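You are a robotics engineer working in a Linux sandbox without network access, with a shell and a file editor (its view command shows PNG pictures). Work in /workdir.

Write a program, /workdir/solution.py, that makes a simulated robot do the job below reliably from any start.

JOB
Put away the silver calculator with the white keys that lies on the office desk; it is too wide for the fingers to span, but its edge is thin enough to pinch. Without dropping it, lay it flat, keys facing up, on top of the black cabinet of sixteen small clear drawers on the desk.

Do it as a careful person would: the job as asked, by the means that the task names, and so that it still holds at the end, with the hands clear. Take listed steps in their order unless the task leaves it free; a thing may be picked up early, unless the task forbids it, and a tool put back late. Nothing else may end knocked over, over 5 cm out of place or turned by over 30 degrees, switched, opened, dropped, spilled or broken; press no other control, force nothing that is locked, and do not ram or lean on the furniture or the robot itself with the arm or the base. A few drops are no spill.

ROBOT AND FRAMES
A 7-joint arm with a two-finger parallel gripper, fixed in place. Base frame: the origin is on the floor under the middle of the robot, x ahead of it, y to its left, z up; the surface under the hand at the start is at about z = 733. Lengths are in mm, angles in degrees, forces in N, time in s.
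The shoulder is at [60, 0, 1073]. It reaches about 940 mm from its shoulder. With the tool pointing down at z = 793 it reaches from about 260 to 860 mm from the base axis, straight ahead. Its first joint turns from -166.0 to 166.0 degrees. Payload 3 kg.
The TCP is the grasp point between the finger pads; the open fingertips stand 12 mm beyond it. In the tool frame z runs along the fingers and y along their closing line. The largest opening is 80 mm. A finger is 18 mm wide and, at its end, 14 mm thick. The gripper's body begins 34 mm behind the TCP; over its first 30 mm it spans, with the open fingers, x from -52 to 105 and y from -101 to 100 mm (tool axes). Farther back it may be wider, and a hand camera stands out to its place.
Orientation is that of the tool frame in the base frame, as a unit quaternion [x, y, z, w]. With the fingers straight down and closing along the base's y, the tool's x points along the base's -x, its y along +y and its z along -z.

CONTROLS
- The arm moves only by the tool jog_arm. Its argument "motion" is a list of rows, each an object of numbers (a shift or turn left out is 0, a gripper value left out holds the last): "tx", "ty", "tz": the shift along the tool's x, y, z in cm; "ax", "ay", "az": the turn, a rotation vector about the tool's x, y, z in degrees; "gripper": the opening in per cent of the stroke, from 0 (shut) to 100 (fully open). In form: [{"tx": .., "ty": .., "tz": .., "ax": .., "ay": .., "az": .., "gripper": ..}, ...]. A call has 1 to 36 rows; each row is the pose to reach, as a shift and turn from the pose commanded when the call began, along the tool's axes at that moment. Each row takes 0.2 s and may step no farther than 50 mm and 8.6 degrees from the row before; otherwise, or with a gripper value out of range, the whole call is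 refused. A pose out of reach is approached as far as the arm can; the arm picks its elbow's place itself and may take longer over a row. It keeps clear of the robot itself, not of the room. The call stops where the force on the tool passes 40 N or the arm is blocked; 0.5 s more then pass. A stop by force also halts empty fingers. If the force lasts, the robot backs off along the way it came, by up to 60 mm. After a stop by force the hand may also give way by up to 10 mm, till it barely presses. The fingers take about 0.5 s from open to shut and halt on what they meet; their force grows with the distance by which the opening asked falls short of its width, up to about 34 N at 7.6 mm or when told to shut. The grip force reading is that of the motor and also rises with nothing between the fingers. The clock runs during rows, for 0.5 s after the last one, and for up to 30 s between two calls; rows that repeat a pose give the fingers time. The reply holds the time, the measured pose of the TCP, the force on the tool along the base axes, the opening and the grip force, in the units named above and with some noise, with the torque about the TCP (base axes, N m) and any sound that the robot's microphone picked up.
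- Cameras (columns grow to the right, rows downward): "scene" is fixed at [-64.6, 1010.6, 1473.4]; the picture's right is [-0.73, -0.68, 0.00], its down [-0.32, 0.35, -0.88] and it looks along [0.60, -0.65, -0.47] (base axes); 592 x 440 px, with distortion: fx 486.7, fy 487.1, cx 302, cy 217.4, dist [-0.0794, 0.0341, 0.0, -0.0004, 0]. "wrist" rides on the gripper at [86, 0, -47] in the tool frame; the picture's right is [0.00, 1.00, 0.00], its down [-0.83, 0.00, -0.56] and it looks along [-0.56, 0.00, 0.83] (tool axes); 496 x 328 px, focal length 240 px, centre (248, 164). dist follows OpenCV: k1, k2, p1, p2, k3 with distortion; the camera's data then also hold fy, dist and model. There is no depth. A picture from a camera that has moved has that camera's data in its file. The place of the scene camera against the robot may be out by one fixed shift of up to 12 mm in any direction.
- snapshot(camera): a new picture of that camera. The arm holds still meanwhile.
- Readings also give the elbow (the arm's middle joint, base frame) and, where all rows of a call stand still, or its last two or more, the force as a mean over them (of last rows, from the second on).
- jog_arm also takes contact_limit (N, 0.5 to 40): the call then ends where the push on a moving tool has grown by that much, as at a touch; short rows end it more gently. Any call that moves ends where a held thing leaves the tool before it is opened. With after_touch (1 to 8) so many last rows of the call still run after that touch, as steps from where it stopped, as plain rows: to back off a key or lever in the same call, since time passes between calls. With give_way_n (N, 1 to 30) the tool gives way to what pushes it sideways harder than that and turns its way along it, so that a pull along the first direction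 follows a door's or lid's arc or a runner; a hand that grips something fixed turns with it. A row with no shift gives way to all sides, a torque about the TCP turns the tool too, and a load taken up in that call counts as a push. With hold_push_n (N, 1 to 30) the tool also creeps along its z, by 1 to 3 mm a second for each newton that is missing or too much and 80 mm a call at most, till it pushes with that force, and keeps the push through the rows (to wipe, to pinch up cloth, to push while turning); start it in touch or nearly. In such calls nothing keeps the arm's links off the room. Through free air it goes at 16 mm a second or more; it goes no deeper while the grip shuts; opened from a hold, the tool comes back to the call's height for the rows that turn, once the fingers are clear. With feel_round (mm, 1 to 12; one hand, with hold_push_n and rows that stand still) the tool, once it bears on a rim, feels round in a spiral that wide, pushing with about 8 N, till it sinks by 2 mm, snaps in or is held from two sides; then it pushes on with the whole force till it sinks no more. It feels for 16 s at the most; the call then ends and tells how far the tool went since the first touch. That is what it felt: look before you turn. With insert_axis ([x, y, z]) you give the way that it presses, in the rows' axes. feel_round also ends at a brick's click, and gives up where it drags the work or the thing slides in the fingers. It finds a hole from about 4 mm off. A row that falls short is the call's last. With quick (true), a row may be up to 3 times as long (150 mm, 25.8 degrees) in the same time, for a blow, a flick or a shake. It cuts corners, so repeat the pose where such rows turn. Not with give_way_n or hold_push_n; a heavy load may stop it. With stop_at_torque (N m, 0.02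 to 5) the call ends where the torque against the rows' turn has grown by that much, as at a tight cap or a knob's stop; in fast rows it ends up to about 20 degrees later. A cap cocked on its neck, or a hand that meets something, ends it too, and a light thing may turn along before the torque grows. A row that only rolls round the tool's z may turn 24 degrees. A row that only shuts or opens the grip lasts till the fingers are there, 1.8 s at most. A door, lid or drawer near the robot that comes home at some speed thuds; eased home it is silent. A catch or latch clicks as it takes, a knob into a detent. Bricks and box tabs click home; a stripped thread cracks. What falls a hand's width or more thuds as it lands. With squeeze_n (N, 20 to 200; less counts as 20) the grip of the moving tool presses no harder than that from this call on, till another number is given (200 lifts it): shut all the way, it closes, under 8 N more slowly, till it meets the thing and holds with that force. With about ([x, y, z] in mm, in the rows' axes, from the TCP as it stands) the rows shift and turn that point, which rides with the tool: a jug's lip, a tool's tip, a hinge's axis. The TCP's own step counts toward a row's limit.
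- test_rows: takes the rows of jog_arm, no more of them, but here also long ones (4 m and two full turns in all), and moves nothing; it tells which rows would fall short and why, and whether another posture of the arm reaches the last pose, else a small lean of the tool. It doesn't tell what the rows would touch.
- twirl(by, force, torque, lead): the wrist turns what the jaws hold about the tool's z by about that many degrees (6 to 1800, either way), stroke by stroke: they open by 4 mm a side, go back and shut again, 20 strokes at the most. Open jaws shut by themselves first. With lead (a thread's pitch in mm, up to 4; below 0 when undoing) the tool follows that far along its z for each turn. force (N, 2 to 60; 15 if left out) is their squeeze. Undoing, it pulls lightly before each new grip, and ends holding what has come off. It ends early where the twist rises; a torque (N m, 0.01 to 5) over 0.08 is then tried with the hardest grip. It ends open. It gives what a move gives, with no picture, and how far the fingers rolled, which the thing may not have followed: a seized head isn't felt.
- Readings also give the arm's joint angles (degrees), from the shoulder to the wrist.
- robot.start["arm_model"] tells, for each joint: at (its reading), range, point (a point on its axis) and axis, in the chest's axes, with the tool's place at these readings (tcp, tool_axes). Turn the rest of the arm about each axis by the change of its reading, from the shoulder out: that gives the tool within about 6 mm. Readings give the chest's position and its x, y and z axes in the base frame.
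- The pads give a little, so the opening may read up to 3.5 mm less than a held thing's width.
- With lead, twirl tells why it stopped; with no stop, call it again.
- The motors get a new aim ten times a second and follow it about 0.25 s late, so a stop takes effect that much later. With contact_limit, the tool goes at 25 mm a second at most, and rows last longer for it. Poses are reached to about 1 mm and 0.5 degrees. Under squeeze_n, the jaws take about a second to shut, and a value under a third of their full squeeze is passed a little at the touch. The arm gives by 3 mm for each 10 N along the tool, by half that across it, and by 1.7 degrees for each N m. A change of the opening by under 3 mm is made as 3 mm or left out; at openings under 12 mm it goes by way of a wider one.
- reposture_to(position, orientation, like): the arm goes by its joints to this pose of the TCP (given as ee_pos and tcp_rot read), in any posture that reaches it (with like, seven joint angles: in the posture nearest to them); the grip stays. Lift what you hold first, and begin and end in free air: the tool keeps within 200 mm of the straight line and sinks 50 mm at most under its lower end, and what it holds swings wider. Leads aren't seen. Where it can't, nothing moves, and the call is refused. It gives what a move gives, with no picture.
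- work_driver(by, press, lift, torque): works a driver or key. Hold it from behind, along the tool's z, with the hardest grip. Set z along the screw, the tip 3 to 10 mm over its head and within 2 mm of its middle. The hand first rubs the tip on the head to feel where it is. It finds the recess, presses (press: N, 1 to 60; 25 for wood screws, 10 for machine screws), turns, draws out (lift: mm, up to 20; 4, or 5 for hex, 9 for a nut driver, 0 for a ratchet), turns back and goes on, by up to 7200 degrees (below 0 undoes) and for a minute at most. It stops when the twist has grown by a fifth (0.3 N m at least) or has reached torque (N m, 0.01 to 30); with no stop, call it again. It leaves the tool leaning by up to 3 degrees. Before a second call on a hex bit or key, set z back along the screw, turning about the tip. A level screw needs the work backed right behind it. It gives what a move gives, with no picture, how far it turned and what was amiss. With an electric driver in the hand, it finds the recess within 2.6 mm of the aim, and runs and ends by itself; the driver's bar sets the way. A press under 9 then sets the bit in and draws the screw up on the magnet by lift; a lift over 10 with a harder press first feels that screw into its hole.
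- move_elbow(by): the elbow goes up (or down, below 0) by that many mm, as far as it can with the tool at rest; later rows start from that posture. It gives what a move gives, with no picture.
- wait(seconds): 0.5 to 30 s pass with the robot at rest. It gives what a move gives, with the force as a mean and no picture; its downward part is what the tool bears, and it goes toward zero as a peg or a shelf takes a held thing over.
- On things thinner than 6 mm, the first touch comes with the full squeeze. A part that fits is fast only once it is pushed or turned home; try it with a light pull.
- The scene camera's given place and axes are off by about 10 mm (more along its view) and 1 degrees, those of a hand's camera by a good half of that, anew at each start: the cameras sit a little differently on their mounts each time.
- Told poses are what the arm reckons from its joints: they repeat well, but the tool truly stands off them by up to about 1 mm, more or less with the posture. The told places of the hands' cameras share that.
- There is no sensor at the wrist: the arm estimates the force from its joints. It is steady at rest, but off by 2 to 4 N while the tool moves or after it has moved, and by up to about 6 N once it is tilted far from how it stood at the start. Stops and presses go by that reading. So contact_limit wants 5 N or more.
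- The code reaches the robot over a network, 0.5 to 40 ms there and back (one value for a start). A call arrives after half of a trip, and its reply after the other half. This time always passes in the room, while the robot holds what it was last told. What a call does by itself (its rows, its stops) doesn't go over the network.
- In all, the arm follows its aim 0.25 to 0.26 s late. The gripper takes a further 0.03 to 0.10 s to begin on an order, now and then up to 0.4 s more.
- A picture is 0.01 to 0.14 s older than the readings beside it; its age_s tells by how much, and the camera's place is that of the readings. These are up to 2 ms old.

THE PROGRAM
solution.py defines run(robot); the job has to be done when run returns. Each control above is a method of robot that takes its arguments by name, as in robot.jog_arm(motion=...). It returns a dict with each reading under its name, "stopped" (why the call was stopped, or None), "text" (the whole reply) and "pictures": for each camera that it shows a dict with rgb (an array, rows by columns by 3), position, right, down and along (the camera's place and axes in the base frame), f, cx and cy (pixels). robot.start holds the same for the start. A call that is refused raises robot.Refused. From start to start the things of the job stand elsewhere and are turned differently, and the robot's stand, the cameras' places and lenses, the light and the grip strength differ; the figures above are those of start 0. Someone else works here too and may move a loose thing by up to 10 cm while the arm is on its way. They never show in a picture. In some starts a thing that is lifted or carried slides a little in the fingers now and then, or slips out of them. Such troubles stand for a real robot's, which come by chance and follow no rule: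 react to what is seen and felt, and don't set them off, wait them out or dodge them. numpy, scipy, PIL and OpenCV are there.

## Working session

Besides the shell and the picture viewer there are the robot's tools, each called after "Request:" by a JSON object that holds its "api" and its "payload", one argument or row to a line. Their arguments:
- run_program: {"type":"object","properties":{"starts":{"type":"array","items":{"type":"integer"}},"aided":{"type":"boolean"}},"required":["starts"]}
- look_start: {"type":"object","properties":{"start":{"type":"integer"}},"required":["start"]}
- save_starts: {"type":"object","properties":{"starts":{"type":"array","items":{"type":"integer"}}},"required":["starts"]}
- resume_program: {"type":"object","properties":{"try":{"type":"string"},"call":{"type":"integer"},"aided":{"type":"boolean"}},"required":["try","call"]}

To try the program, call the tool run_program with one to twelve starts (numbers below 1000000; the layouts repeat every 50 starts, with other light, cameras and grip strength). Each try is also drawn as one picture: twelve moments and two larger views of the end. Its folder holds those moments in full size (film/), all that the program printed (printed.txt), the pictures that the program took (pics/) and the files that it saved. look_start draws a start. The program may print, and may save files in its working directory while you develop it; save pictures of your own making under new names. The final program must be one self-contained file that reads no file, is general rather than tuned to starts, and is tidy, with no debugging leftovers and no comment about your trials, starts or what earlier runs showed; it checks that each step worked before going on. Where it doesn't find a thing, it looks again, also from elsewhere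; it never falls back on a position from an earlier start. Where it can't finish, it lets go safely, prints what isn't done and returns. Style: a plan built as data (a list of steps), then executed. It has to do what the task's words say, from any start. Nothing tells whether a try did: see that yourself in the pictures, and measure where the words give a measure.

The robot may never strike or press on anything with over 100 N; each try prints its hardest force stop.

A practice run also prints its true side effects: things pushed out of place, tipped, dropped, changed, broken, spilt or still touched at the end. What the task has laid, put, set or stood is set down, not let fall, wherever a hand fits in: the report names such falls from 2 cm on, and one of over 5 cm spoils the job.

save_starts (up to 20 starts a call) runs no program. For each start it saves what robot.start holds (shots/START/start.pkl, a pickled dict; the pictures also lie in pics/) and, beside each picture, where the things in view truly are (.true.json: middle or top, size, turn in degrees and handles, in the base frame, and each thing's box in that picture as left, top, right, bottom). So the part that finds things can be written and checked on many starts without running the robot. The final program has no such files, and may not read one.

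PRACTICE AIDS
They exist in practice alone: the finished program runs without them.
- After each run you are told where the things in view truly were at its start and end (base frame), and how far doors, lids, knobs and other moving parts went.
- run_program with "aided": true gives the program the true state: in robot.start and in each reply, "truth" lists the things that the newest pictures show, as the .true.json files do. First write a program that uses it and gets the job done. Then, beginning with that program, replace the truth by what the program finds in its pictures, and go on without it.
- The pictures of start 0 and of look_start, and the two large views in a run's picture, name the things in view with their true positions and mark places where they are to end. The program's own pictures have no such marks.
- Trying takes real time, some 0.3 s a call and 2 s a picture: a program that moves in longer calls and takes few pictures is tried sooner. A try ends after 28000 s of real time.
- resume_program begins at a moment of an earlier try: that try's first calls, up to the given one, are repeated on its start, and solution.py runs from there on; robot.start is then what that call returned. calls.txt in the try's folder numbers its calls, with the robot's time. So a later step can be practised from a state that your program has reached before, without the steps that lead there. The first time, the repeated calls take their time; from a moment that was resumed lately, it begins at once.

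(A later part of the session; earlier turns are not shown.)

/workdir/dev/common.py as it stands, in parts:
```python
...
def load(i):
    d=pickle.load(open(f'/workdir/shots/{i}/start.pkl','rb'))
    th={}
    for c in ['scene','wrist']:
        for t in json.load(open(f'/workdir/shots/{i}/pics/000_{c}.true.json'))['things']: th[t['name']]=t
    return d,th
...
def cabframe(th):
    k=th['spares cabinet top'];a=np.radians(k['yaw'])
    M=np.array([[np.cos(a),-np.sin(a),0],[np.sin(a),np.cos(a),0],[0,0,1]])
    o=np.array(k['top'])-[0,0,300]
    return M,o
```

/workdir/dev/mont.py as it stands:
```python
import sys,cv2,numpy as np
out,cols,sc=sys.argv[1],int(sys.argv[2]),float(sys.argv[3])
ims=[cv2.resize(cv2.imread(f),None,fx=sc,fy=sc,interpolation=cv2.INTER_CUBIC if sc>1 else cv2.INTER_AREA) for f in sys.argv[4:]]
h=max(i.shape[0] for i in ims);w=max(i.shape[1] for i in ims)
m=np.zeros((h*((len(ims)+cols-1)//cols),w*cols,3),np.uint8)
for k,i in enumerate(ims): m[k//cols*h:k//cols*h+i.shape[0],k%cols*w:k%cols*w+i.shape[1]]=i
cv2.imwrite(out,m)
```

```bash
cd /workdir && cat dev/wrap.py dev/lg.sh dev/ed.py; ls; ls runs 2>/dev/null | tail -20
```

```text
# ======== development wrapper (logs only) ========
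import pickle, traceback
np.set_printoptions(suppress=True, precision=1, linewidth=200)
_run, _align, _fit = run, align, fit_mount
class Spy:
    def __init__(s, r):
        s.r=r; s.start=r.start; s.Refused=r.Refused; s.log=[]; s.step=''; s.last=r.start; s.f=open('log.txt','w')
        s.th={t['name']:t for t in r.start.get('truth',[])}; s.job=None
    def say(s,*a): print(*a,file=s.f,flush=True)
    def note(s,r):
        t={t['name']:t for t in r.get('truth',[])}; s.th.update(t); return t.get('calculator')
    def snapshot(s,camera):
        r=s.r.snapshot(camera=camera); c=s.note(r)
        s.log.append(dict(step=s.step,cam=camera,pic=r['pictures'][camera],calc=c,mount=s.job.arm.mount,rd={k:v for k,v in s.last.items() if k!='pictures'}))
        return r
    def __getattr__(s,n):
        def f(**k):
            try: r=getattr(s.r,n)(**k)
            except s.Refused as e: s.say('   REFUSED',n,e,np.array(k.get('position',0)),np.round(k.get('like',0))); raise
            s.last=r
            if n!='wait': s.say('     ',n,r['time'],r['ee_pos'],'F',r['wrist_force'],'op',r['opening'],r['finger_force'],'q',np.round(r['joint angles']).astype(int),(r['stopped'] or '')[:150],[l for l in r['text'].split('\n') if 'sound' in l or 'hear' in l] or '')
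            return r
        return f
def run(robot):
    global align, fit_mount
    s=Spy(robot)
    def align(view,pattern,guess,*a,**k):
        m=_align(view,pattern,guess,*a,**k)
        if 'scales' not in k and not s.step.startswith('calib'): s.say('    match','calc' if pattern is CALCULATOR else 'cab',f'{m.score:.2f}',m.frame.origin,round(wrap(m.frame.yaw),1))
        return m
    def fit_mount(*a):
        r=_fit(*a); s.say('  mount',np.round(r[0],2).tolist(),round(r[2],2)); return r
    def wrapped(step):
        def act(job):
            s.step=step.name; s.job=job; s.say('>',step.name)
            try: step.action(job)
            except Trouble as e: s.say('  TROUBLE',e); raise
            if 'calculator' in s.th and job.arm.holding: s.snapshot('wrist'); s.snapshot('scene')
            c=s.th.get('calculator'); k=s.th.get('spares cabinet top')
            if c and job.arm.holding:
                P=job.arm.pose; s.say('  inhand',(c['centre']-P.position)@P.axes,'yaw',round(wrap(c['yaw']-bearing(P.axes[:,2]),180)),'tilt',c['tilt'])
            elif c and job.calculator: s.say('  calc err',job.calculator.origin+10*UP-c['centre'],round(wrap(job.calculator.yaw-c['yaw']),1),'true in cab',job.cabinet.to_local(c['centre']),round(wrap(c['yaw']-job.cabinet.yaw)))
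            if k and step.name.endswith('the cabinet') and not job.arm.holding: s.say('  cab err',job.cabinet.to_local(k['top'])-300*UP,round(wrap(job.cabinet.yaw-k['yaw']),1))
            if 'edges' in step.name: s.say('  edges',job.cabinet.to_local(job.front.origin),job.cabinet.to_local(job.end.origin),round(wrap(job.front.yaw-job.cabinet.yaw),2),round(wrap(job.end.yaw-job.cabinet.yaw-90),2))
            if 'choose' in step.name: s.say('  berth',job.cabinet.to_local(job.berth.origin),job.roll,'shoulder',job.cabinet.to_local(job.arm.kinematics.shoulder))
        return step._replace(action=act)
    orig=list(PLAN); PLAN[:]=[wrapped(x) for x in orig]
    try: _run(s)
    except Exception: s.say(traceback.format_exc()); raise
    finally:
        PLAN[:]=orig; j=s.job
        pickle.dump(dict(log=s.log,cab=j.cabinet and (j.cabinet.origin,j.cabinet.yaw),th=s.th),open('snaps.pkl','wb'))
#!/bin/bash
if [ -n "$3" ]; then R="/$2/,/$3/p"; else R="/$2/,\$p"; fi
sed -n "$R" runs/$1/log.txt | tr -s ' ' | sed 's/reposture_to/rep/;s/jog_arm/jog/' | cut -c1-${W:-170}
class Ed:
    def __init__(s,p): s.p=p; s.s=open(p).read()
    def rep(s,a,b,cnt=1):
        assert s.s.count(a)==cnt,(s.s.count(a),a); s.s=s.s.replace(a,b)
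    def span(s,a,b,new):
        assert s.s.count(a)==1,(s.s.count(a),a)
        i=s.s.index(a); j=s.s.index(b,i) if b else len(s.s); s.s=s.s[:i]+new+s.s[j:]
    def save(s): open(s.p,'w').write(s.s)
dev
pics
runs
shots
solution.py
start0
010_start8
010_start9
011_start12
012_start12
012_start14
012_start15
012_start16
012_start17
012_start18
012_start19
012_start20
012_start21
012_start22
013_start20
014_start12
014_start23
014_start24
014_start25
014_start26
014_start27
```

```bash
cd /workdir && cat -n dev/main.py | sed -n 900,1100p
```

```text
   900	            raise Trouble("the fingers met something beside the desk")
   901	        arm.grip(30, step=15)
   902	        arm.grip(0, step=4)
   903	        if not arm.holding:
   904	            raise Trouble("the fingers closed on nothing")
   905	
   906	    def lift(self):
   907	        rise = max(0, 160 - self.berth.to_local(self.arm.pose.position)[2])
   908	        if self.arm.shift(rise * UP, step=10) or not self.arm.holding:
   909	            raise Trouble("the calculator did not come along")
   910	
   911	    def carry(self):
   912	        cabinet = self.cabinet
   913	        across = [Option(Pose(cabinet.to_base([x, -330, CAB_HEIGHT + 30]),
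   914	                              tool_axes(cabinet.yaw + 90 + turn, pitch, self.roll)))
   915	                  for x, turn, pitch in product((0, 120), (-40, 0, 40, 70), (0, 25, 45))]
   916	        landings = [(cabinet.at(x, -CAB_DEPTH / 2, CAB_HEIGHT), pitch)
   917	                    for x, pitch in product((-80, 0, 80), (0, 10, 15, 20, 24))]
   918	        above = [Option(shifted(holding_pose(edge, self.roll, pitch), 35 * UP),
   919	                        3 * pitch + 0.1 * abs(cabinet.to_local(edge.origin)[0]))
   920	                 for edge, pitch in landings]
   921	        self.landing = landings[len(landings) // 2]
   922	        _, (_, choice) = self.travel([across, above])
   923	        self.landing = landings[choice]
   924	        if not self.arm.holding:
   925	            raise Trouble("the calculator slipped out of the fingers")
   926	
   927	    def set_down(self):
   928	        self.let_go(*self.landing)
   929	
   930	    def push_home(self):
   931	        for _ in range(4):
   932	            if not self.sighted_on_top():
   933	                raise Trouble("the calculator is not on the cabinet")
   934	            if self.well_on_top():
   935	                return
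   936	            self.push(self.cabinet.at(0, -3, CAB_HEIGHT), pitches=(65, 55))
   937	        raise Trouble("the calculator still juts out over the cabinet's top")
   938	
   939	
   940	# A step runs where the calculator is as `when` says; a survey step runs until it has once worked.
   941	# After a setback the plan is gone through again from the top.
   942	Step = namedtuple("Step", "when name action")
   943	SURVEY = "survey"
   944	
   945	PLAN = [
   946	    Step(SURVEY, "find the cabinet", Job.find_cabinet),
   947	    Step(UNKNOWN, "find the calculator", Job.find_calculator),
   948	    Step(SURVEY, "calibrate the hand camera", Job.calibrate),
   949	    Step(SURVEY, "measure the cabinet", Job.measure_cabinet),
   950	    Step(SURVEY, "measure the desk's edges", Job.measure_desk),
   951	    Step(ON_DESK, "choose an edge of the desk", Job.choose_berth),
   952	    Step(ON_DESK, "line the calculator up with the edge", Job.line_up),
   953	    Step(ON_DESK, "push it part way over the edge", Job.push_over_edge),
   954	    Step(ON_DESK, "pinch its overhanging side", Job.pinch),
   955	    Step(IN_HAND, "lift it", Job.lift),
   956	    Step(IN_HAND, "carry it to the cabinet", Job.carry),
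   957	    Step(IN_HAND, "set it down across the top's front edge", Job.set_down),
   958	    Step(ON_CABINET, "push it fully onto the top", Job.push_home),
   959	]
   960	
   961	
   962	def run(robot):
   963	    job = Job(robot)
   964	    surveyed = set()
   965	    try:
   966	        for _ in range(MAX_ATTEMPTS):
   967	            try:
   968	                for step in PLAN:
   969	                    if step.when == SURVEY and step not in surveyed:
   970	                        step.action(job)
   971	                        surveyed.add(step)
   972	                    elif step.when == job.whereabouts():
   973	                        step.action(job)
   974	                print("The calculator lies flat, keys up, on top of the cabinet.")
   975	                return
   976	            except (Trouble, robot.Refused) as trouble:
   977	                print(f"Could not {step.name}: {trouble}")
   978	                job.back_off()
   979	        job.give_up()
   980	    except (Trouble, robot.Refused) as trouble:
   981	        print(f"Could not withdraw: {trouble}")
   982	    print("Not done: " + "; ".join(left.name for left in PLAN[PLAN.index(step):]))
```

```bash
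cd /workdir && W=150 dev/lg.sh 014_start23 '> choose' | head -90; ls runs/014_start23 runs/014_start23/film; cat runs/014_start23/calls.txt | sed -n 20,50p | cut -c1-200
```

```text
> choose an edge of the desk
 calc err [-0.6 -0.5 1.1] 1.5 true in cab [ 165.5 -527.2 8.9] -117
 berth [ 249.9 -526. 0. ] 90 shoulder [ -44. -845.3 343.8]
> line the calculator up with the edge
 rep 34.0 [436.2, 65.7, 908.4] F [1.0, -0.3, 1.2] op 80.0 0.0 q [ 16 -2 -7 145 0 57 0] 
 match calc 0.92 [434.1 66.8 729.1] -162.5
 rep 42.4 [444.4, 34.7, 781.3] F [1.2, -0.2, 0.8] op 80.0 0.0 q [ -5 18 10 145 -12 35 -181] 
 jog 44.1 [444.4, 34.7, 781.3] F [1.2, -0.2, 0.8] op 0.0 26.8 q [ -5 18 10 145 -12 35 -181] 
 jog 45.2 [444.2, 33.8, 765.2] F [0.6, -0.9, 0.9] op 0.0 26.4 q [ -3 21 7 144 -12 33 -181] 
 match calc 0.27 [423.6 56. 729.1] -173.5
 TROUBLE the calculator has been moved
 jog 48.0 [444.2, 34.3, 835.3] F [0.0, -0.9, 0.7] op 0.0 26.8 q [ -5 9 10 147 -8 43 -186] 
> find the calculator
 rep 53.3 [487.6, 231.0, 1102.2] F [1.1, -0.7, 1.1] op 0.0 26.8 q [ -1 12 32 98 -4 105 5] 
 match calc 0.93 [470. 116.3 729.1] -162.0
 calc err [-1. 0.3 1.1] 1.0 true in cab [ 154.7 -467.4 8.9] -116
> choose an edge of the desk
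 calc err [-1. 0.3 1.1] 1.0 true in cab [ 154.7 -467.4 8.9] -116
 berth [ 249.9 -526. 0. ] 90 shoulder [ -44. -845.3 343.8]
> line the calculator up with the edge
 rep 58.2 [472.1, 115.3, 907.8] F [1.5, -1.4, 1.5] op 0.0 26.1 q [-26 7 42 136 -6 59 4] 
 match calc 0.93 [470.7 115.8 729.1] -162.0
 rep 67.2 [481.1, 83.6, 780.9] F [0.5, 0.2, -0.5] op 0.0 26.8 q [ -36 26 39 147 4 18 -111] 
 jog 68.3 [481.8, 83.3, 765.5] F [0.8, -1.4, -0.7] op 0.0 26.6 q [ -34 28 36 146 2 16 -110] 
 match calc 0.90 [469.2 117.3 729.1] -162.1
 jog 71.6 [481.2, 83.4, 760.3] F [0.4, -1.0, 0.0] op 0.0 26.8 q [ -33 29 36 146 2 16 -110] stopped in row 8: the force on the tool changed by as much 
 jog 78.0 [471.7, 81.9, 760.2] F [0.9, -1.6, 8.2] op 0.0 25.9 q [ -28 31 37 137 -45 43 -175] 
 jog 79.1 [470.3, 81.9, 828.0] F [0.7, -0.6, 1.1] op 0.0 25.7 q [ -35 20 46 140 -32 47 -184] 
 rep 84.2 [447.9, 57.4, 907.9] F [0.6, -0.9, 0.1] op 0.0 26.7 q [-31 0 39 143 0 57 0] 
 match calc 0.90 [475.5 114.6 729.1] -158.1
 rep 92.5 [488.7, 83.1, 779.1] F [-0.1, -0.9, -0.2] op 0.0 26.6 q [ -4 20 12 147 -18 14 92] 
 jog 93.9 [488.7, 83.1, 778.9] F [0.1, -0.7, -0.1] op 44.8 0.0 q [ -4 20 12 147 -18 14 92] 
 jog 95.0 [488.1, 82.7, 763.6] F [-0.4, -0.9, -0.6] op 44.8 0.0 q [ -2 23 9 147 -19 11 93] 
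 match calc 0.76 [476.4 112.2 729.1] -157.9
 jog 97.8 [487.8, 83.4, 758.6] F [-0.4, -1.2, -1.1] op 44.8 0.1 q [ -2 24 9 146 -20 10 94] stopped in row 6: the force on the tool changed by as much 
 jog 104.0 [472.6, 80.9, 757.8] F [-0.5, -0.7, 7.9] op 45.0 0.3 q [-23 26 24 146 -49 14 5] 
 jog 105.1 [472.0, 80.2, 824.5] F [0.4, -0.4, -0.4] op 44.8 0.0 q [-38 14 44 151 -28 21 -12] 
 rep 106.7 [448.8, 56.9, 908.4] F [1.1, -1.0, 1.6] op 44.8 0.1 q [-39 0 47 143 0 57 0] 
 match calc 0.90 [490.6 114.2 729.1] -129.4
 rep 115.4 [516.8, 92.5, 778.8] F [0.1, -1.5, 0.2] op 44.8 0.1 q [-30 29 34 139 -45 23 83] 
 jog 116.6 [516.5, 92.9, 763.1] F [0.2, -0.4, 0.4] op 44.8 0.2 q [-28 31 32 138 -47 21 85] 
 match calc 0.81 [491.6 111.5 729.1] -129.4
 jog 119.8 [517.4, 93.1, 758.4] F [0.3, -0.4, -0.2] op 44.8 0.0 q [-27 32 31 138 -48 21 86] stopped in row 8: the force on the tool changed by as much
 jog 124.5 [472.6, 79.3, 757.5] F [1.5, -2.2, 8.2] op 45.2 1.3 q [-39 32 38 144 -64 22 15] 
 jog 125.7 [471.1, 79.6, 825.0] F [1.0, -0.5, -0.3] op 44.8 0.0 q [-54 20 57 150 -43 25 -1] 
 rep 127.5 [448.8, 57.3, 908.4] F [1.8, -1.5, -0.6] op 44.8 0.1 q [-41 0 49 143 0 57 0] 
 match calc 0.90 [489.8 113.2 729.1] -123.9
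 rep 136.1 [518.3, 94.1, 779.2] F [0.8, -0.7, -0.1] op 44.8 0.1 q [-31 29 36 139 -46 24 78] 
 jog 137.3 [518.4, 94.6, 763.0] F [0.2, -0.3, -0.4] op 44.8 0.0 q [-29 32 33 138 -49 22 81] 
 match calc 0.81 [491.2 110.8 729.1] -123.8
 jog 140.2 [517.9, 94.0, 758.4] F [-0.2, -0.1, 0.3] op 44.8 0.0 q [-28 32 32 137 -50 21 82] stopped in row 7: the force on the tool changed by as much
 jog 144.7 [471.9, 81.3, 757.8] F [1.9, -1.2, 5.0] op 45.2 1.4 q [-40 32 39 144 -64 22 15] 
 jog 145.8 [471.4, 80.6, 825.5] F [0.2, -0.3, -0.4] op 44.8 0.2 q [-55 21 58 150 -44 26 0] 
 TROUBLE the calculator does not follow the fingers
> find the calculator
 rep 148.5 [487.1, 231.1, 1102.2] F [0.5, -0.3, 1.5] op 44.8 0.1 q [-23 18 58 98 -10 106 11] 
 match calc 0.93 [488.3 112. 729.1] -121.0
 calc err [-0.7 1. 1.1] 1.0 true in cab [ 170.7 -457.7 8.9] -75
> choose an edge of the desk
 calc err [-0.7 1. 1.1] 1.0 true in cab [ 170.7 -457.7 8.9] -75
 berth [ 249.9 -526. 0. ] 90 shoulder [ -44. -845.3 343.8]
> line the calculator up with the edge
 rep 153.2 [489.7, 111.3, 908.1] F [1.2, -1.0, 1.0] op 44.8 0.1 q [-29 11 44 132 -8 60 6] 
 match calc 0.92 [488.8 111.1 729.1] -121.0
 rep 162.2 [518.2, 93.7, 779.4] F [0.9, -0.8, 0.1] op 44.8 0.0 q [-30 29 34 139 -45 23 75] 
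 jog 163.3 [517.2, 93.2, 762.9] F [-0.1, 0.5, -0.5] op 44.8 0.1 q [-27 31 31 138 -48 21 77] 
 match calc 0.81 [490.3 109.6 729.1] -121.0
 jog 166.0 [517.8, 93.8, 758.6] F [0.5, 0.3, 0.2] op 44.8 0.1 q [-27 32 31 138 -48 21 77] stopped in row 6: the force on the tool changed by as much a
 jog 170.3 [473.0, 80.4, 757.7] F [3.3, -2.4, 6.5] op 45.2 1.1 q [-38 31 38 144 -63 21 14] 
 jog 171.4 [472.1, 79.6, 825.2] F [0.4, -1.4, -0.8] op 44.8 0.1 q [-53 20 56 150 -42 25 -2] 
 rep 173.3 [448.0, 56.9, 907.8] F [0.9, 0.1, 0.6] op 44.8 0.0 q [-41 0 49 143 0 57 0] 
 match calc 0.90 [487. 111. 729.1] -118.5
 rep 181.8 [516.4, 94.7, 779.3] F [0.1, -1.6, -0.7] op 44.8 0.0 q [-33 30 38 139 -48 24 74] 
 jog 182.9 [517.2, 94.9, 762.6] F [0.1, -0.7, 0.0] op 44.8 0.0 q [-30 32 34 137 -51 23 76] 
 match calc 0.79 [488.2 108.6 729.1] -118.3
 jog 185.7 [517.4, 94.8, 758.3] F [0.3, 0.6, 0.5] op 45.0 0.4 q [-30 33 33 137 -52 23 77] stopped in row 6: the force on the tool changed by as much a
 jog 189.8 [472.1, 81.0, 757.5] F [1.8, -0.9, 6.9] op 45.2 0.9 q [-40 32 39 144 -66 22 17] 
 jog 190.9 [472.2, 80.3, 825.1] F [0.0, -0.4, 0.6] op 44.8 0.0 q [-55 21 58 150 -45 25 0] 
 rep 193.0 [448.0, 57.3, 908.3] F [0.6, -0.2, 2.5] op 44.8 0.1 q [-40 0 49 143 0 57 0] 
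 match calc 0.90 [480. 111.1 729.1] -112.9
 rep 201.1 [511.9, 98.1, 779.1] F [0.1, 0.0, -0.6] op 44.8 0.1 q [-32 29 36 140 -47 24 69] 
 jog 202.2 [511.0, 98.2, 763.1] F [0.0, -0.4, 0.4] op 44.8 0.0 q [-29 32 33 139 -50 21 71] 
 match calc 0.78 [481.3 108.7 729.1] -112.5
 jog 205.2 [510.6, 98.1, 758.5] F [-0.2, -0.5, 0.1] op 44.8 0.2 q [-28 32 32 138 -51 21 72] stopped in row 7: the force on the tool changed by as much
 jog 209.1 [473.0, 79.6, 757.6] F [1.9, -1.8, 5.3] op 45.2 1.0 q [-39 32 38 144 -64 22 14] 
 jog 210.2 [472.1, 79.7, 825.0] F [0.3, -1.4, -0.4] op 44.8 0.0 q [-54 20 57 149 -43 26 -1] 
 rep 212.1 [447.9, 56.8, 908.3] F [1.5, 0.0, 1.0] op 44.8 0.1 q [-40 0 49 143 0 57 0] 
 match calc 0.90 [479.1 108.7 729.1] -110.2
 rep 218.0 [510.4, 97.2, 779.3] F [0.3, -0.4, -0.1] op 44.8 0.1 q [-32 29 37 140 -48 23 66] 
 jog 219.2 [511.9, 95.7, 762.4] F [1.2, 0.2, -0.3] op 44.8 0.1 q [-29 32 33 138 -51 22 69] 
runs/014_start23:
calls.txt
film
film.png
log.txt
pics
printed.txt
snaps.pkl
solution.py

runs/014_start23/film:
00_0s.png
01_24s.png
02_53s.png
03_84s.png
04_115s.png
05_153s.png
06_193s.png
07_242s.png
08_304s.png
09_381s.png
10_477s.png
11_560s.png
20 31.1 s snapshot
21 34.0 s reposture_to
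22 35.0 s wait
23 35.0 s snapshot
24 42.4 s reposture_to
25 44.1 s jog_arm
26 45.2 s jog_arm
27 46.2 s wait
28 46.2 s snapshot
29 48.0 s jog_arm
30 53.3 s reposture_to
31 54.3 s wait
32 54.3 s snapshot
33 58.2 s reposture_to
34 59.2 s wait
35 59.2 s snapshot
36 67.2 s reposture_to
37 68.3 s jog_arm
38 69.4 s wait
39 69.4 s snapshot
40 71.6 s jog_arm
41 78.0 s jog_arm
42 79.1 s jog_arm
43 84.2 s reposture_to
44 85.2 s wait
45 85.2 s snapshot
46 92.5 s reposture_to
47 93.9 s jog_arm
48 95.0 s jog_arm
49 96.0 s wait
50 96.0 s snapshot
```

```bash
cd /workdir && cat dev/common.py dev/fake.py; cat shots/0/pics/000_scene.true.json | head -c 3000
```

```text
import pickle,json,numpy as np,cv2
from scipy.spatial.transform import Rotation as R
def load(i):
    d=pickle.load(open(f'/workdir/shots/{i}/start.pkl','rb'))
    th={}
    for c in ['scene','wrist']:
        for t in json.load(open(f'/workdir/shots/{i}/pics/000_{c}.true.json'))['things']: th[t['name']]=t
    return d,th
def proj(p,P):
    P=np.asarray(P,float)-p['position']
    z=P@np.asarray(p['along']);x=P@np.asarray(p['right'])/z;y=P@np.asarray(p['down'])/z
    if p.get('dist') is not None:
        k1,k2,p1,p2,k3=p['dist'];r2=x*x+y*y;g=1+k1*r2+k2*r2*r2+k3*r2**3
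        x,y=x*g+2*p1*x*y+p2*(r2+2*x*x),y*g+p1*(r2+2*y*y)+2*p2*x*y
    u=p['f']*x+p['cx'];v=p.get('fy',p['f'])*y+p['cy']
    u=np.where(z>1,u,-1e4)
    return np.stack([u,v],-1)
def cabframe(th):
    k=th['spares cabinet top'];a=np.radians(k['yaw'])
    M=np.array([[np.cos(a),-np.sin(a),0],[np.sin(a),np.cos(a),0],[0,0,1]])
    o=np.array(k['top'])-[0,0,300]
    return M,o
import sys,time; sys.path.insert(0,'dev')
from common import load
from main import *
from multiprocessing import Pool
np.set_printoptions(suppress=True,precision=0,linewidth=200)
class Stop(Exception): pass
class Fake:
    class Refused(Exception): pass
    def __init__(s,d): s.start=d; s.r=dict(d,stopped=None)
    def reposture_to(s,position,like,orientation):
        s.r=dict(s.r); s.r.update({'ee_pos':position,'tcp_rot':orientation,'joint angles':like}); return s.r
    def wait(s,**k): return s.r
    def snapshot(s,**k): return s.r
    def jog_arm(s,motion,**k):
        if 'gripper' in motion[0]: s.r=dict(s.r,opening=motion[-1]['gripper']*.8); return s.r
        if sys._getframe(3).f_code.co_name=='travel': raise Trouble('noway')
        raise Stop()
def mkjob(i):
    d,th=load(i); j=Job(Fake(d)); k=th['spares cabinet top']
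    j.cabinet=c=Frame(np.array(k['top'])-300*UP,k['yaw']); j.front=c.at(260,-610); j.end=c.at(260,-610,turn=90)
    return j,th
def one(a):
    i,seed=a; rng=np.random.default_rng(seed)
    try: j,th=mkjob(i)
    except KeyError: return None
    while 1:
        p=np.array([rng.uniform(-100,190),rng.uniform(-550,-260),0])+rng.uniform(50,100)*direction(rng.uniform(0,360))
        F=j.cabinet.at(*p,turn=rng.uniform(-180,180)); C=j.cabinet.to_local(corners(F))
        if C[:,0].min()>-225 and C[:,0].max()<280 and C[:,1].min()>-630 and C[:,1].max()<-95 and (p[0]<-90 or p[1]>-250 or p[1]<-540): break
    j.calculator=F; st='look'; t=time.time()
    try:
        j.look_down(70,-420); st='berth'; j.choose_berth(); st='inspect'; j.look_at(F.origin,260); st='drag'; j.drag(j.berth.at(0,STAGING,turn=90))
    except Stop: st='ok'
    except Trouble: pass
    g=j.arm.kinematics.clearances(j.arm.joints[None],j.obstacles()[:-1],False)
    return i,st,p[:2],round(wrap(F.yaw-j.cabinet.yaw)),round(j.arm.reading['opening']),np.ravel(g),round(time.time()-t)
if __name__=='__main__':
    R=[r for r in Pool(2).map(one,[(i%35,i) for i in range(70)]) if r]
    print(len(R),'narrow',sum(r[4]==0 for r in R),'time',np.mean([r[-1] for r in R]))
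    for r in R:
        if r[1]!='ok' or r[5].min()<12: print(*r)
{"time_s": 0.0, "things": [{"name": "calculator", "centre": [314.0, 394.0, 743.0], "size": [100.0, 145.0, 20.0], "yaw": 52.0, "tilt": 0, "foot_top_z": [733.0, 753.0], "box": [339, 350, 406, 410]}, {"name": "spares cabinet top", "top": [610.0, 563.0, 1033.0], "size": [388.0, 148.0], "yaw": -84.0}, {"name": "bill lamp switch", "centre": [181.0, 790.0, 879.0], "handles": [[174.0, 789.0, 875.0]], "moves": "turns", "axis": [-0.1, 0.99, 0.0], "pivot": [194.0, 791.0, 885.0], "now": -25.0, "shut_open": [-25.0, 25.0]}]}
```

View /workdir/runs/014_start23/film.png

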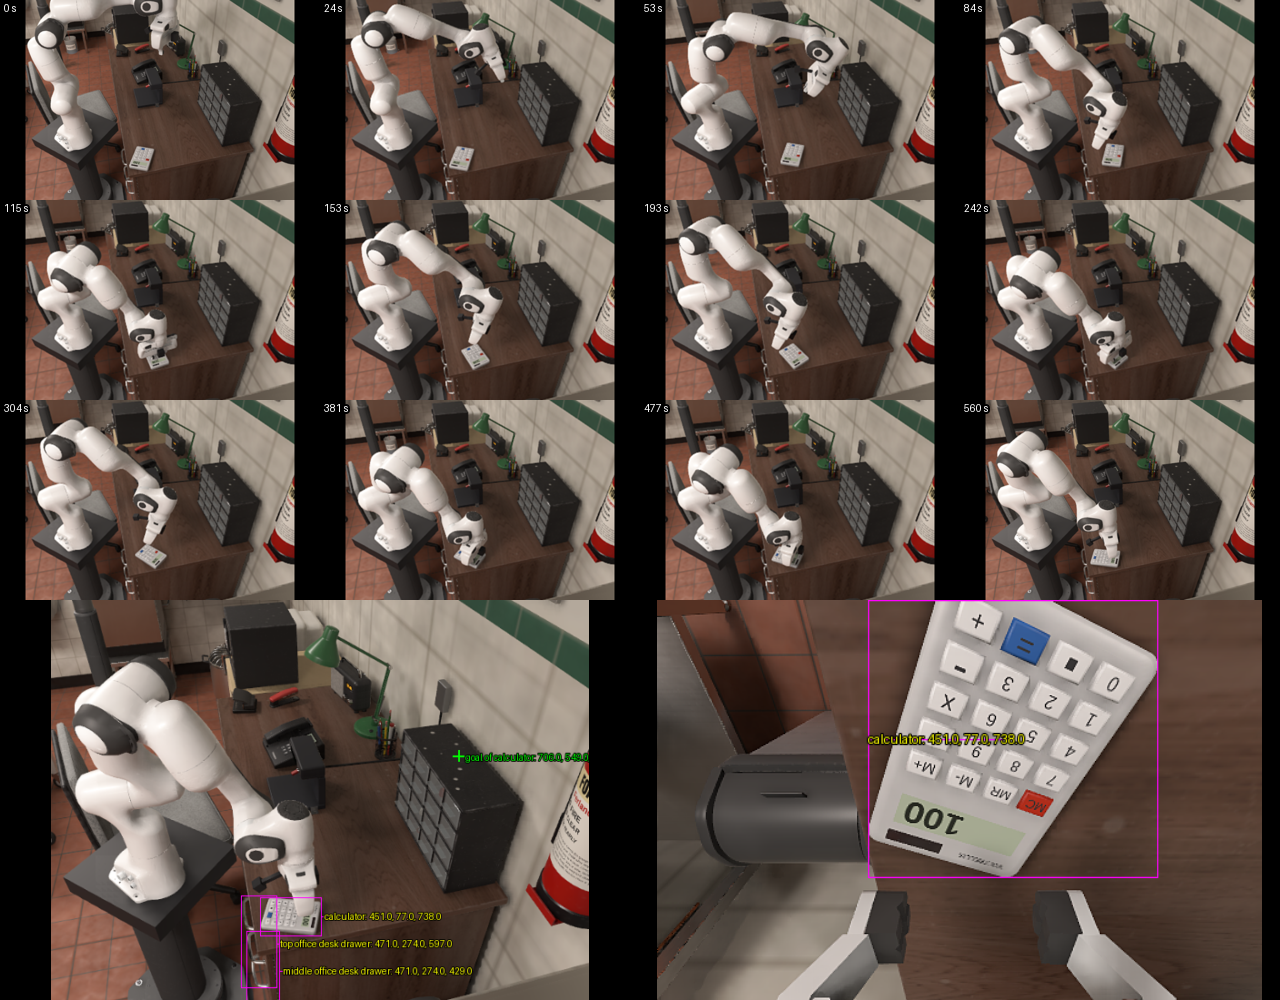

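```bash
cd /workdir && cat > /tmp/pos.py <<'E'
import sys; sys.path.insert(0,'dev')
from common import *
for i in range(35):
    d,th=load(i)
    if 'spares cabinet top' not in th or 'calculator' not in th: print(i,list(th)[:3]); continue
    M,o=cabframe(th); c=th['calculator']
    print(i,np.round((np.array(c['centre'])-o)@M)[:2],round((c['yaw']-th['spares cabinet top']['yaw']+90)%180-90),'sh',np.round((np.array([60,0,1073])-o)@M), np.round((np.array(th['bill lamp switch']['centre'])-o)@M) if 'bill lamp switch' in th else '')
E
python3 /tmp/pos.py; grep -h berth runs/01[0-4]*/log.txt | tr -s ' ' | sort | uniq | head -40; nproc
```

```text
0 [ 137. -312.] -44 sh [ 502. -606.  340.] [-271. -403.  146.]
1 [ -51. -500.] -58 sh [  18. -883.  345.] 
2 [  14. -341.] 61 sh [ 102. -849.  352.] [-273. -400.  146.]
3 [ 124. -532.] 66 sh [  27. -870.  347.] 
4 [  55. -462.] 55 sh [ -16. -874.  345.] [-272. -402.  146.]
5 [  98. -542.] -82 sh [ -22. -878.  337.] 
6 [  38. -393.] 76 sh [ -37. -881.  348.] 
7 [ -87. -549.] -63 sh [ -48. -839.  339.] 
8 [  86. -284.] 87 sh [ 571. -716.  336.] 
9 [ -59. -483.] 80 sh [ -43. -805.  333.] 
10 [ -56. -497.] -76 sh [ 397. -781.  351.] 
11 [ -39. -399.] 27 sh [ 513. -515.  352.] 
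12 [ -76. -380.] 17 sh [ -26. -891.  350.] [-273. -401.  146.]
13 [ -26. -534.] 12 sh [ -21. -884.  351.] [-269. -403.  147.]
14 [ -29. -419.] -40 sh [ 496. -714.  343.] 
15 [ 120. -387.] 14 sh [ 203. -863.  346.] 
16 [ 127. -359.] 45 sh [ -38. -844.  337.] [-268. -404.  146.]
17 [  51. -339.] 43 sh [ 516. -610.  336.] 
18 [ -99. -537.] 41 sh [ 489. -669.  353.] 
19 [ 162. -478.] -49 sh [ -57. -815.  344.] [-267. -405.  146.]
20 [ 190. -515.] -22 sh [  -3. -877.  338.] 
21 [   2. -353.] -44 sh [ 510. -604.  351.] 
22 [ 152. -488.] -41 sh [  13. -886.  341.] [-268. -404.  146.]
23 [ 177. -524.] 64 sh [ -24. -847.  345.] 
24 [ 128. -510.] -20 sh [  -6. -854.  353.] [-268. -404.  146.]
25 [ 109. -270.] 57 sh [  46. -874.  348.] 
26 [ 119. -266.] -59 sh [ 520. -712.  339.] 
27 [ -42. -364.] -36 sh [ 319. -782.  349.] [-269. -403.  146.]
28 [ 112. -365.] -44 sh [   5. -882.  343.] 
29 [ -22. -390.] 34 sh [ -42. -883.  350.] 
30 [ 136. -367.] 82 sh [ 540. -663.  342.] 
31 [  36. -412.] 10 sh [   1. -859.  345.] [-267. -405.  146.]
32 [ 168. -361.] -78 sh [ -14. -876.  345.] 
33 [ -50. -485.] -23 sh [   9. -875.  339.] 
34 [ -27. -385.] -3 sh [ 129. -794.  341.] 
 berth [ -28.5 -612.3 0. ] 90 shoulder [ 515.8 -611.7 336.1]
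 berth [ -29.3 -609.1 0. ] 90 shoulder [ 493.7 -666. 352.1]
 berth [ -30.8 -611.4 0. ] 90 shoulder [ 505.9 -610.1 350.3]
 berth [ -39.7 -608.9 0. ] -90 shoulder [ 490.6 -719.7 342.3]
 berth [ -84.4 -610.7 0. ] 90 shoulder [ 396.5 -781.8 350.1]
 berth [ -93.7 -611.9 0. ] -90 shoulder [ 308.9 -787.1 348.3]
 berth [ 249.9 -526. 0. ] 90 shoulder [ -44. -845.3 343.8]
 berth [ 252.8 -526.1 0. ] 90 shoulder [ -1.4 -886.4 339.7]
 berth [ 253.7 -525.4 0. ] 90 shoulder [ -69.5 -814.1 343.1]
 berth [ 254.3 -528.3 0. ] 90 shoulder [ -13.1 -877. 337. ]
 berth [ 256.5 -322. 0. ] 90 shoulder [ 518.9 -713.6 339.1]
 berth [ 256.9 -527.7 0. ] 90 shoulder [ -14.2 -855.9 352.5]
 berth [ 258. -525.2 0. ] 90 shoulder [ -48.2 -806.1 332.2]
 berth [ 258.1 -393.7 0. ] 90 shoulder [ 197.6 -866.6 345.9]
 berth [ 258.3 -524.7 0. ] 90 shoulder [ -44.1 -845.2 337.1]
 berth [ 259.1 -526.2 0. ] 90 shoulder [ -42.4 -841.6 337.9]
 berth [ 260.3 -525.5 0. ] 90 shoulder [ 44. -875.9 346.7]
 berth [ 262.1 -525.5 0. ] 90 shoulder [ -13.5 -891.8 349.5]
 berth [ 262.3 -318.5 0. ] 90 shoulder [ 572.1 -719.1 335.7]
 berth [ 266.2 -525. 0. ] 90 shoulder [ 30.6 -883.5 343.4]
 berth [ 266.9 -523.5 0. ] 90 shoulder [ -11.6 -885.7 348.9]
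 berth [ 36.2 -611.4 0. ] 90 shoulder [ 496.4 -611.7 339.7]
 berth [ 41.5 -611.7 0. ] 90 shoulder [ 515.8 -611.7 336.1]
2
```

```bash
cd /workdir && ls runs/014_start23/pics | head -12; python3 dev/mont.py /tmp/m.png 2 1 $(ls runs/014_start23/pics/*wrist.png | sed -n '3p;8p') $(ls runs/014_start24/pics/*wrist.png | sed -n '3p;4p')
```

```text
000_scene.json
000_scene.png
000_wrist.json
000_wrist.png
002_wrist.json
002_wrist.png
006_wrist.json
006_wrist.png
010_wrist.json
010_wrist.png
013_wrist.json
013_wrist.png
```

View /tmp/m.png

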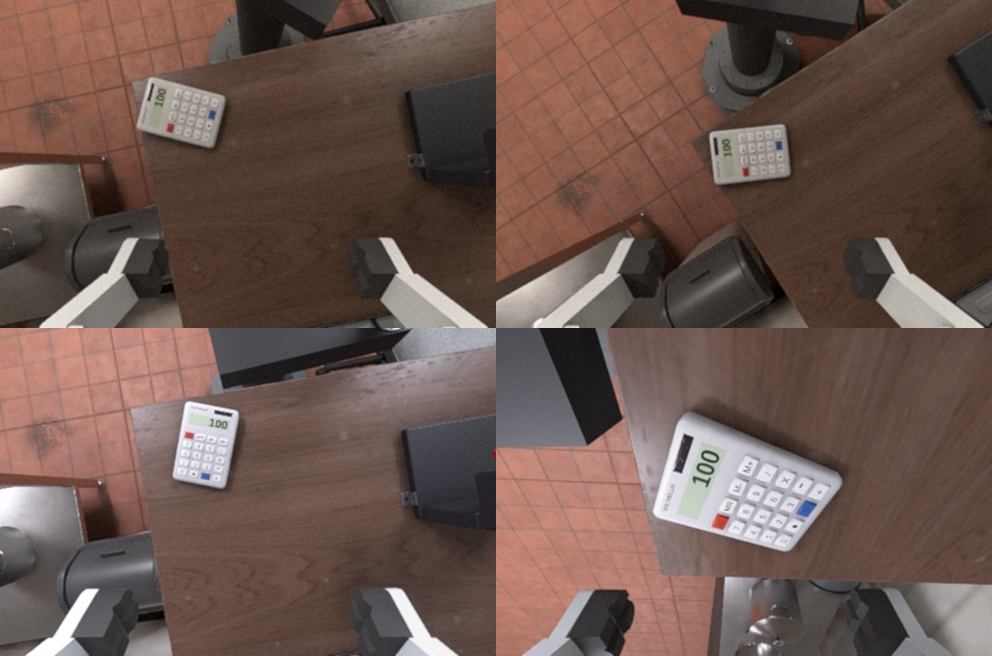

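```bash
cd /workdir && for r in runs/01[0-4]*; do n=$(grep -c "^> line" $r/log.txt); t=$(grep -c "force on the tool changed" $r/log.txt); e=$(tail -1 $r/calls.txt); echo "$r lineups=$n touches=$t end=$e"; done; W=150 dev/lg.sh 014_start26 '> choose' | grep -v "^ rep" | head -40
```

```text
runs/010_start0 lineups=1 touches=0 end=81 129.0 s snapshot
runs/010_start1 lineups=1 touches=0 end=78 126.8 s snapshot
runs/010_start10 lineups=1 touches=0 end=77 119.2 s snapshot
runs/010_start12 lineups=0 touches=0 end=2 1.1 s snapshot
runs/010_start13 lineups=1 touches=0 end=78 132.0 s snapshot
runs/010_start7 lineups=1 touches=0 end=84 144.4 s snapshot
runs/010_start8 lineups=1 touches=0 end=77 128.5 s snapshot
runs/010_start9 lineups=1 touches=0 end=78 125.3 s snapshot
runs/011_start12 lineups= touches= end=5 14.2 s jog_arm
runs/012_start12 lineups=0 touches=0 end=2 1.1 s snapshot
runs/012_start14 lineups=1 touches=1 end=77 122.9 s snapshot
runs/012_start15 lineups=1 touches=1 end=77 122.6 s snapshot
runs/012_start16 lineups=2 touches=1 end=89 140.1 s snapshot
runs/012_start17 lineups=2 touches=1 end=88 135.7 s snapshot
runs/012_start18 lineups=2 touches=1 end=88 148.1 s snapshot
runs/012_start19 lineups=1 touches=1 end=78 133.0 s snapshot
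runs/012_start20 lineups=1 touches=1 end=92 155.9 s snapshot
runs/012_start21 lineups=1 touches=1 end=77 121.4 s snapshot
runs/012_start22 lineups=2 touches=1 end=89 150.9 s snapshot
runs/013_start20 lineups= touches= end=54 73.2 s jog_arm
runs/014_start12 lineups=1 touches=1 end=84 149.3 s snapshot
runs/014_start23 lineups=8 touches=27 end=331 559.5 s jog_arm
runs/014_start24 lineups=1 touches=1 end=78 133.2 s snapshot
runs/014_start25 lineups=1 touches=1 end=78 129.6 s snapshot
runs/014_start26 lineups=6 touches=20 end=293 446.6 s snapshot
runs/014_start27 lineups=1 touches=2 end=88 140.0 s snapshot
> choose an edge of the desk
 calc err [ 0.2 -0.7 -0.1] 1.0 true in cab [ 118.4 -267.2 10.1] -59
 berth [ 256.5 -322. 0. ] 90 shoulder [ 518.9 -713.6 339.1]
> line the calculator up with the edge
 match calc 0.91 [512.8 392.2 733.9] -149.0
 jog 45.8 [530.2, 363.1, 786.2] F [-2.0, 1.0, 0.3] op 0.0 32.9 q [ 39 35 -4 115 38 35 -117] 
 jog 46.9 [530.9, 362.9, 769.9] F [-1.6, -0.4, -0.1] op 0.0 33.1 q [ 39 37 -3 114 38 33 -118] 
 match calc 0.50 [512.2 393.4 733.9] -149.9
 jog 49.9 [530.5, 362.9, 767.1] F [0.0, -0.2, 2.0] op 0.0 32.8 q [ 40 38 -4 114 39 33 -118] stopped in row 6: the force on the tool changed by as much
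 jog 53.5 [491.8, 327.0, 767.1] F [-2.3, -0.8, 4.2] op 0.0 33.1 q [ 35 35 0 115 16 45 -157] 
 jog 54.6 [490.5, 326.0, 834.7] F [-0.4, -2.4, 0.1] op 0.0 33.0 q [ 34 27 0 117 14 52 -155] 
 match calc 0.92 [466.1 343.9 733.9] -113.9
 jog 66.2 [497.2, 330.4, 783.7] F [-2.5, -3.4, 3.2] op 44.5 0.1 q [ 42 30 -5 126 6 24 56] 
 jog 67.4 [497.1, 329.8, 767.7] F [-2.3, -1.8, 1.3] op 44.5 0.0 q [ 43 32 -5 126 6 23 57] 
 match calc 0.81 [467.1 343.2 733.9] -114.0
 jog 70.2 [497.2, 330.3, 765.0] F [-4.8, -1.2, 6.0] op 44.5 0.2 q [ 42 32 -4 126 6 22 56] stopped in row 6: the force on the tool changed by as much a
 jog 72.4 [491.3, 325.7, 764.9] F [-2.6, -1.6, 6.7] op 44.5 0.4 q [ 38 32 -1 127 0 22 38] 
 jog 73.6 [490.6, 324.1, 831.8] F [-1.5, -3.7, 0.9] op 44.5 0.1 q [ 37 22 0 129 0 29 38] 
 match calc 0.92 [469.3 338.3 733.9] -109.1
 jog 82.3 [501.3, 327.4, 767.5] F [-0.4, -3.0, 2.1] op 44.5 0.1 q [ 36 32 0 125 -2 23 57] 
 match calc 0.80 [470.5 337.8 733.9] -109.4
 jog 85.2 [501.3, 327.7, 765.0] F [-0.7, -2.4, 2.0] op 44.5 0.0 q [ 36 32 0 125 -2 22 57] stopped in row 6: the force on the tool changed by as much a
 jog 86.8 [490.8, 325.7, 764.7] F [-3.5, -1.1, 6.3] op 44.5 0.0 q [ 32 32 4 127 -6 22 43] 
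 jog 87.9 [491.0, 324.3, 832.3] F [-0.6, -0.2, 1.2] op 44.5 0.0 q [ 31 22 6 129 -4 29 41] 
 match calc 0.92 [469.6 338. 733.9] -109.0
 jog 96.7 [501.3, 327.4, 767.4] F [-2.4, -2.3, 1.8] op 44.5 0.1 q [ 35 32 1 126 -1 22 56] 
 match calc 0.81 [471.1 337.7 733.9] -109.2
 jog 99.5 [501.3, 327.5, 765.2] F [-4.9, -1.3, 8.7] op 44.5 0.0 q [ 35 32 1 125 -1 22 56] stopped in row 6: the force on the tool changed by as much a
 jog 101.1 [492.0, 325.8, 764.7] F [-0.2, -3.1, 7.7] op 44.8 0.4 q [ 33 32 4 127 -6 22 43] 
 jog 102.2 [491.7, 324.1, 831.6] F [0.0, -1.5, 2.2] op 44.5 0.0 q [ 31 22 6 129 -5 29 41] 
 TROUBLE the calculator does not follow the fingers
> find the calculator
 match calc 0.94 [470.8 336.8 733.9] -108.1
 calc err [ 0.8 -0.2 -0.1] 0.9 true in cab [ 175.1 -309.2 10.1] -18
> choose an edge of the desk
 calc err [ 0.8 -0.2 -0.1] 0.9 true in cab [ 175.1 -309.2 10.1] -18
 berth [ 256.5 -322. 0. ] 90 shoulder [ 518.9 -713.6 339.1]
> line the calculator up with the edge
 match calc 0.93 [470.2 336.7 733.9] -108.1
 jog 117.5 [502.2, 326.3, 768.1] F [-2.9, -0.1, 2.4] op 44.5 0.0 q [ 14 34 20 124 -28 26 74] grep: runs/011_start12/log.txt: No such file or directory
grep: runs/011_start12/log.txt: No such file or directory
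grep: runs/013_start20/log.txt: No such file or directory
grep: runs/013_start20/log.txt: No such file or directory
```

```bash
cd /workdir && cat > dev/drags.py <<'E'
import re,glob,sys,numpy as np
def nums(s): return [float(x) for x in re.findall(r'-?\d+\.?\d*',s)]
w=lambda a:(a+180)%360-180
for f in sorted(sum([glob.glob(f'runs/{p}*/log.txt') for p in sys.argv[1:]],[])):
    L=open(f).read().split('\n'); n=0
    for i,l in enumerate(L):
        if 'jog_arm' in l and 'stopped in row' in l and 'match calc' in L[i-1]:
            pre=[x for x in L[:i-1] if 'match calc' in x][-1]
            j=next((k for k in range(i,len(L)) if 'match calc' in L[k]),None)
            if j is None: continue
            jogs=[]
            for x in L[i:j]:
                if 'jog_arm' in x: jogs.append(nums(x))
                else: break
            jogs=np.array([x[:7] for x in jogs[:-1]])
            if len(jogs)<2: continue
            a,b=nums(pre),nums(L[j])
            path=np.linalg.norm(np.diff(jogs[:,1:3],axis=0),axis=1).sum()
            spot=np.array(b[1:3])+34*np.array([-np.sin(np.radians(b[4])),np.cos(np.radians(b[4]))])
            n+=1
            if n<5: print(f[5:-8],'path %.0f turned %.0f slip %.0f'%(path,w(b[4]-a[4]),np.linalg.norm(spot-jogs[-1,1:3])),'F',jogs[-1,4:7], next((x.split()[-1] for x in L[j:j+2] if 'calc err' in x),''))
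E
python3 dev/drags.py 00 01
```

```text
010_start7 path 246 turned 62 slip 2 F [-0.3  2.3  5. ] -1
012_start14 path 93 turned -49 slip 2 F [4.  0.7 7.8] 91
012_start15 path 77 turned -13 slip 4 F [-2.1  3.4  8.1] 1
012_start16 path 231 turned -45 slip 1 F [-0.3  4.2  6.4] -1
012_start17 path 205 turned 46 slip 3 F [ 0.7 -1.4  8.5] 89
012_start18 path 38 turned 39 slip 1 F [ 1.9 -1.3  7.4] -98
012_start19 path 77 turned 46 slip 2 F [0.4 3.  5.9] 177
012_start20 path 1 turned 0 slip 0 F [0.4 0.  0.7] 
012_start20 path 16 turned 13 slip 3 F [-1.2  1.1  4.4] 171
012_start21 path 167 turned -45 slip 4 F [ 1.8  1.  10.4] 91
012_start22 path 108 turned 41 slip 2 F [-3.1  0.4  7.8] 179
014_start12 path 307 turned -19 slip 1 F [-4.4  4.6 14.8] -1
014_start23 path 10 turned 4 slip 17 F [ 0.9 -1.6  8.2] 
014_start23 path 15 turned 29 slip 46 F [-0.5 -0.7  7.9] 
014_start23 path 47 turned 6 slip 48 F [ 1.5 -2.2  8.2] 
014_start23 path 48 turned 3 slip 47 F [ 1.9 -1.2  5. ] -75
014_start24 path 75 turned 20 slip 1 F [-2.4  1.   6.2] 178
014_start25 path 270 turned -57 slip 1 F [-1.5  7.  25.1] 180
014_start26 path 53 turned 35 slip 6 F [-2.3 -0.8  4.2] 
014_start26 path 7 turned 5 slip 10 F [-2.6 -1.6  6.7] 
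014_start26 path 11 turned 0 slip 11 F [-3.5 -1.1  6.3] 
014_start26 path 9 turned 1 slip 11 F [-0.2 -3.1  7.7] -18
014_start27 path 160 turned -41 slip 6 F [ 1.3 -0.2  6.4] 
014_start27 path 5 turned -9 slip 1 F [0.7 0.1 8.9] 93
```

```bash
cd /workdir && cat > /tmp/tilt.py <<'E'
import pickle,glob,numpy as np
from scipy.spatial.transform import Rotation as R
for f in sorted(glob.glob('runs/01[24]*/snaps.pkl')):
    d=pickle.load(open(f,'rb')); o=[]
    for s in d['log']:
        r=s['rd']
        if s['step'].startswith('line') and r['ee_pos'][2]<790 and r['opening']>30:
            A=R.from_quat(r['tcp_rot']).as_matrix(); o.append(round(float(np.degrees(A[2,1])),2))
    print(f,o[:8])
E
python3 /tmp/tilt.py
```

```text
runs/012_start12/snaps.pkl []
runs/012_start14/snaps.pkl [-0.07]
runs/012_start15/snaps.pkl [0.1]
runs/012_start16/snaps.pkl [-0.05, 0.1]
runs/012_start17/snaps.pkl [-0.04, 0.03]
runs/012_start18/snaps.pkl [-0.04, -0.1]
runs/012_start19/snaps.pkl [0.2]
runs/012_start20/snaps.pkl [-0.06, -0.1]
runs/012_start21/snaps.pkl [0.05]
runs/012_start22/snaps.pkl [0.05, 0.1]
runs/014_start12/snaps.pkl []
runs/014_start23/snaps.pkl [0.32, 0.14, 0.18, 0.06, -0.14, 0.36, -0.21, 0.34]
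runs/014_start24/snaps.pkl []
runs/014_start25/snaps.pkl []
runs/014_start26/snaps.pkl [-0.29, -0.08, 0.36, -0.06, 0.0, -0.05, -0.02, 0.11]
runs/014_start27/snaps.pkl [-0.03]
```

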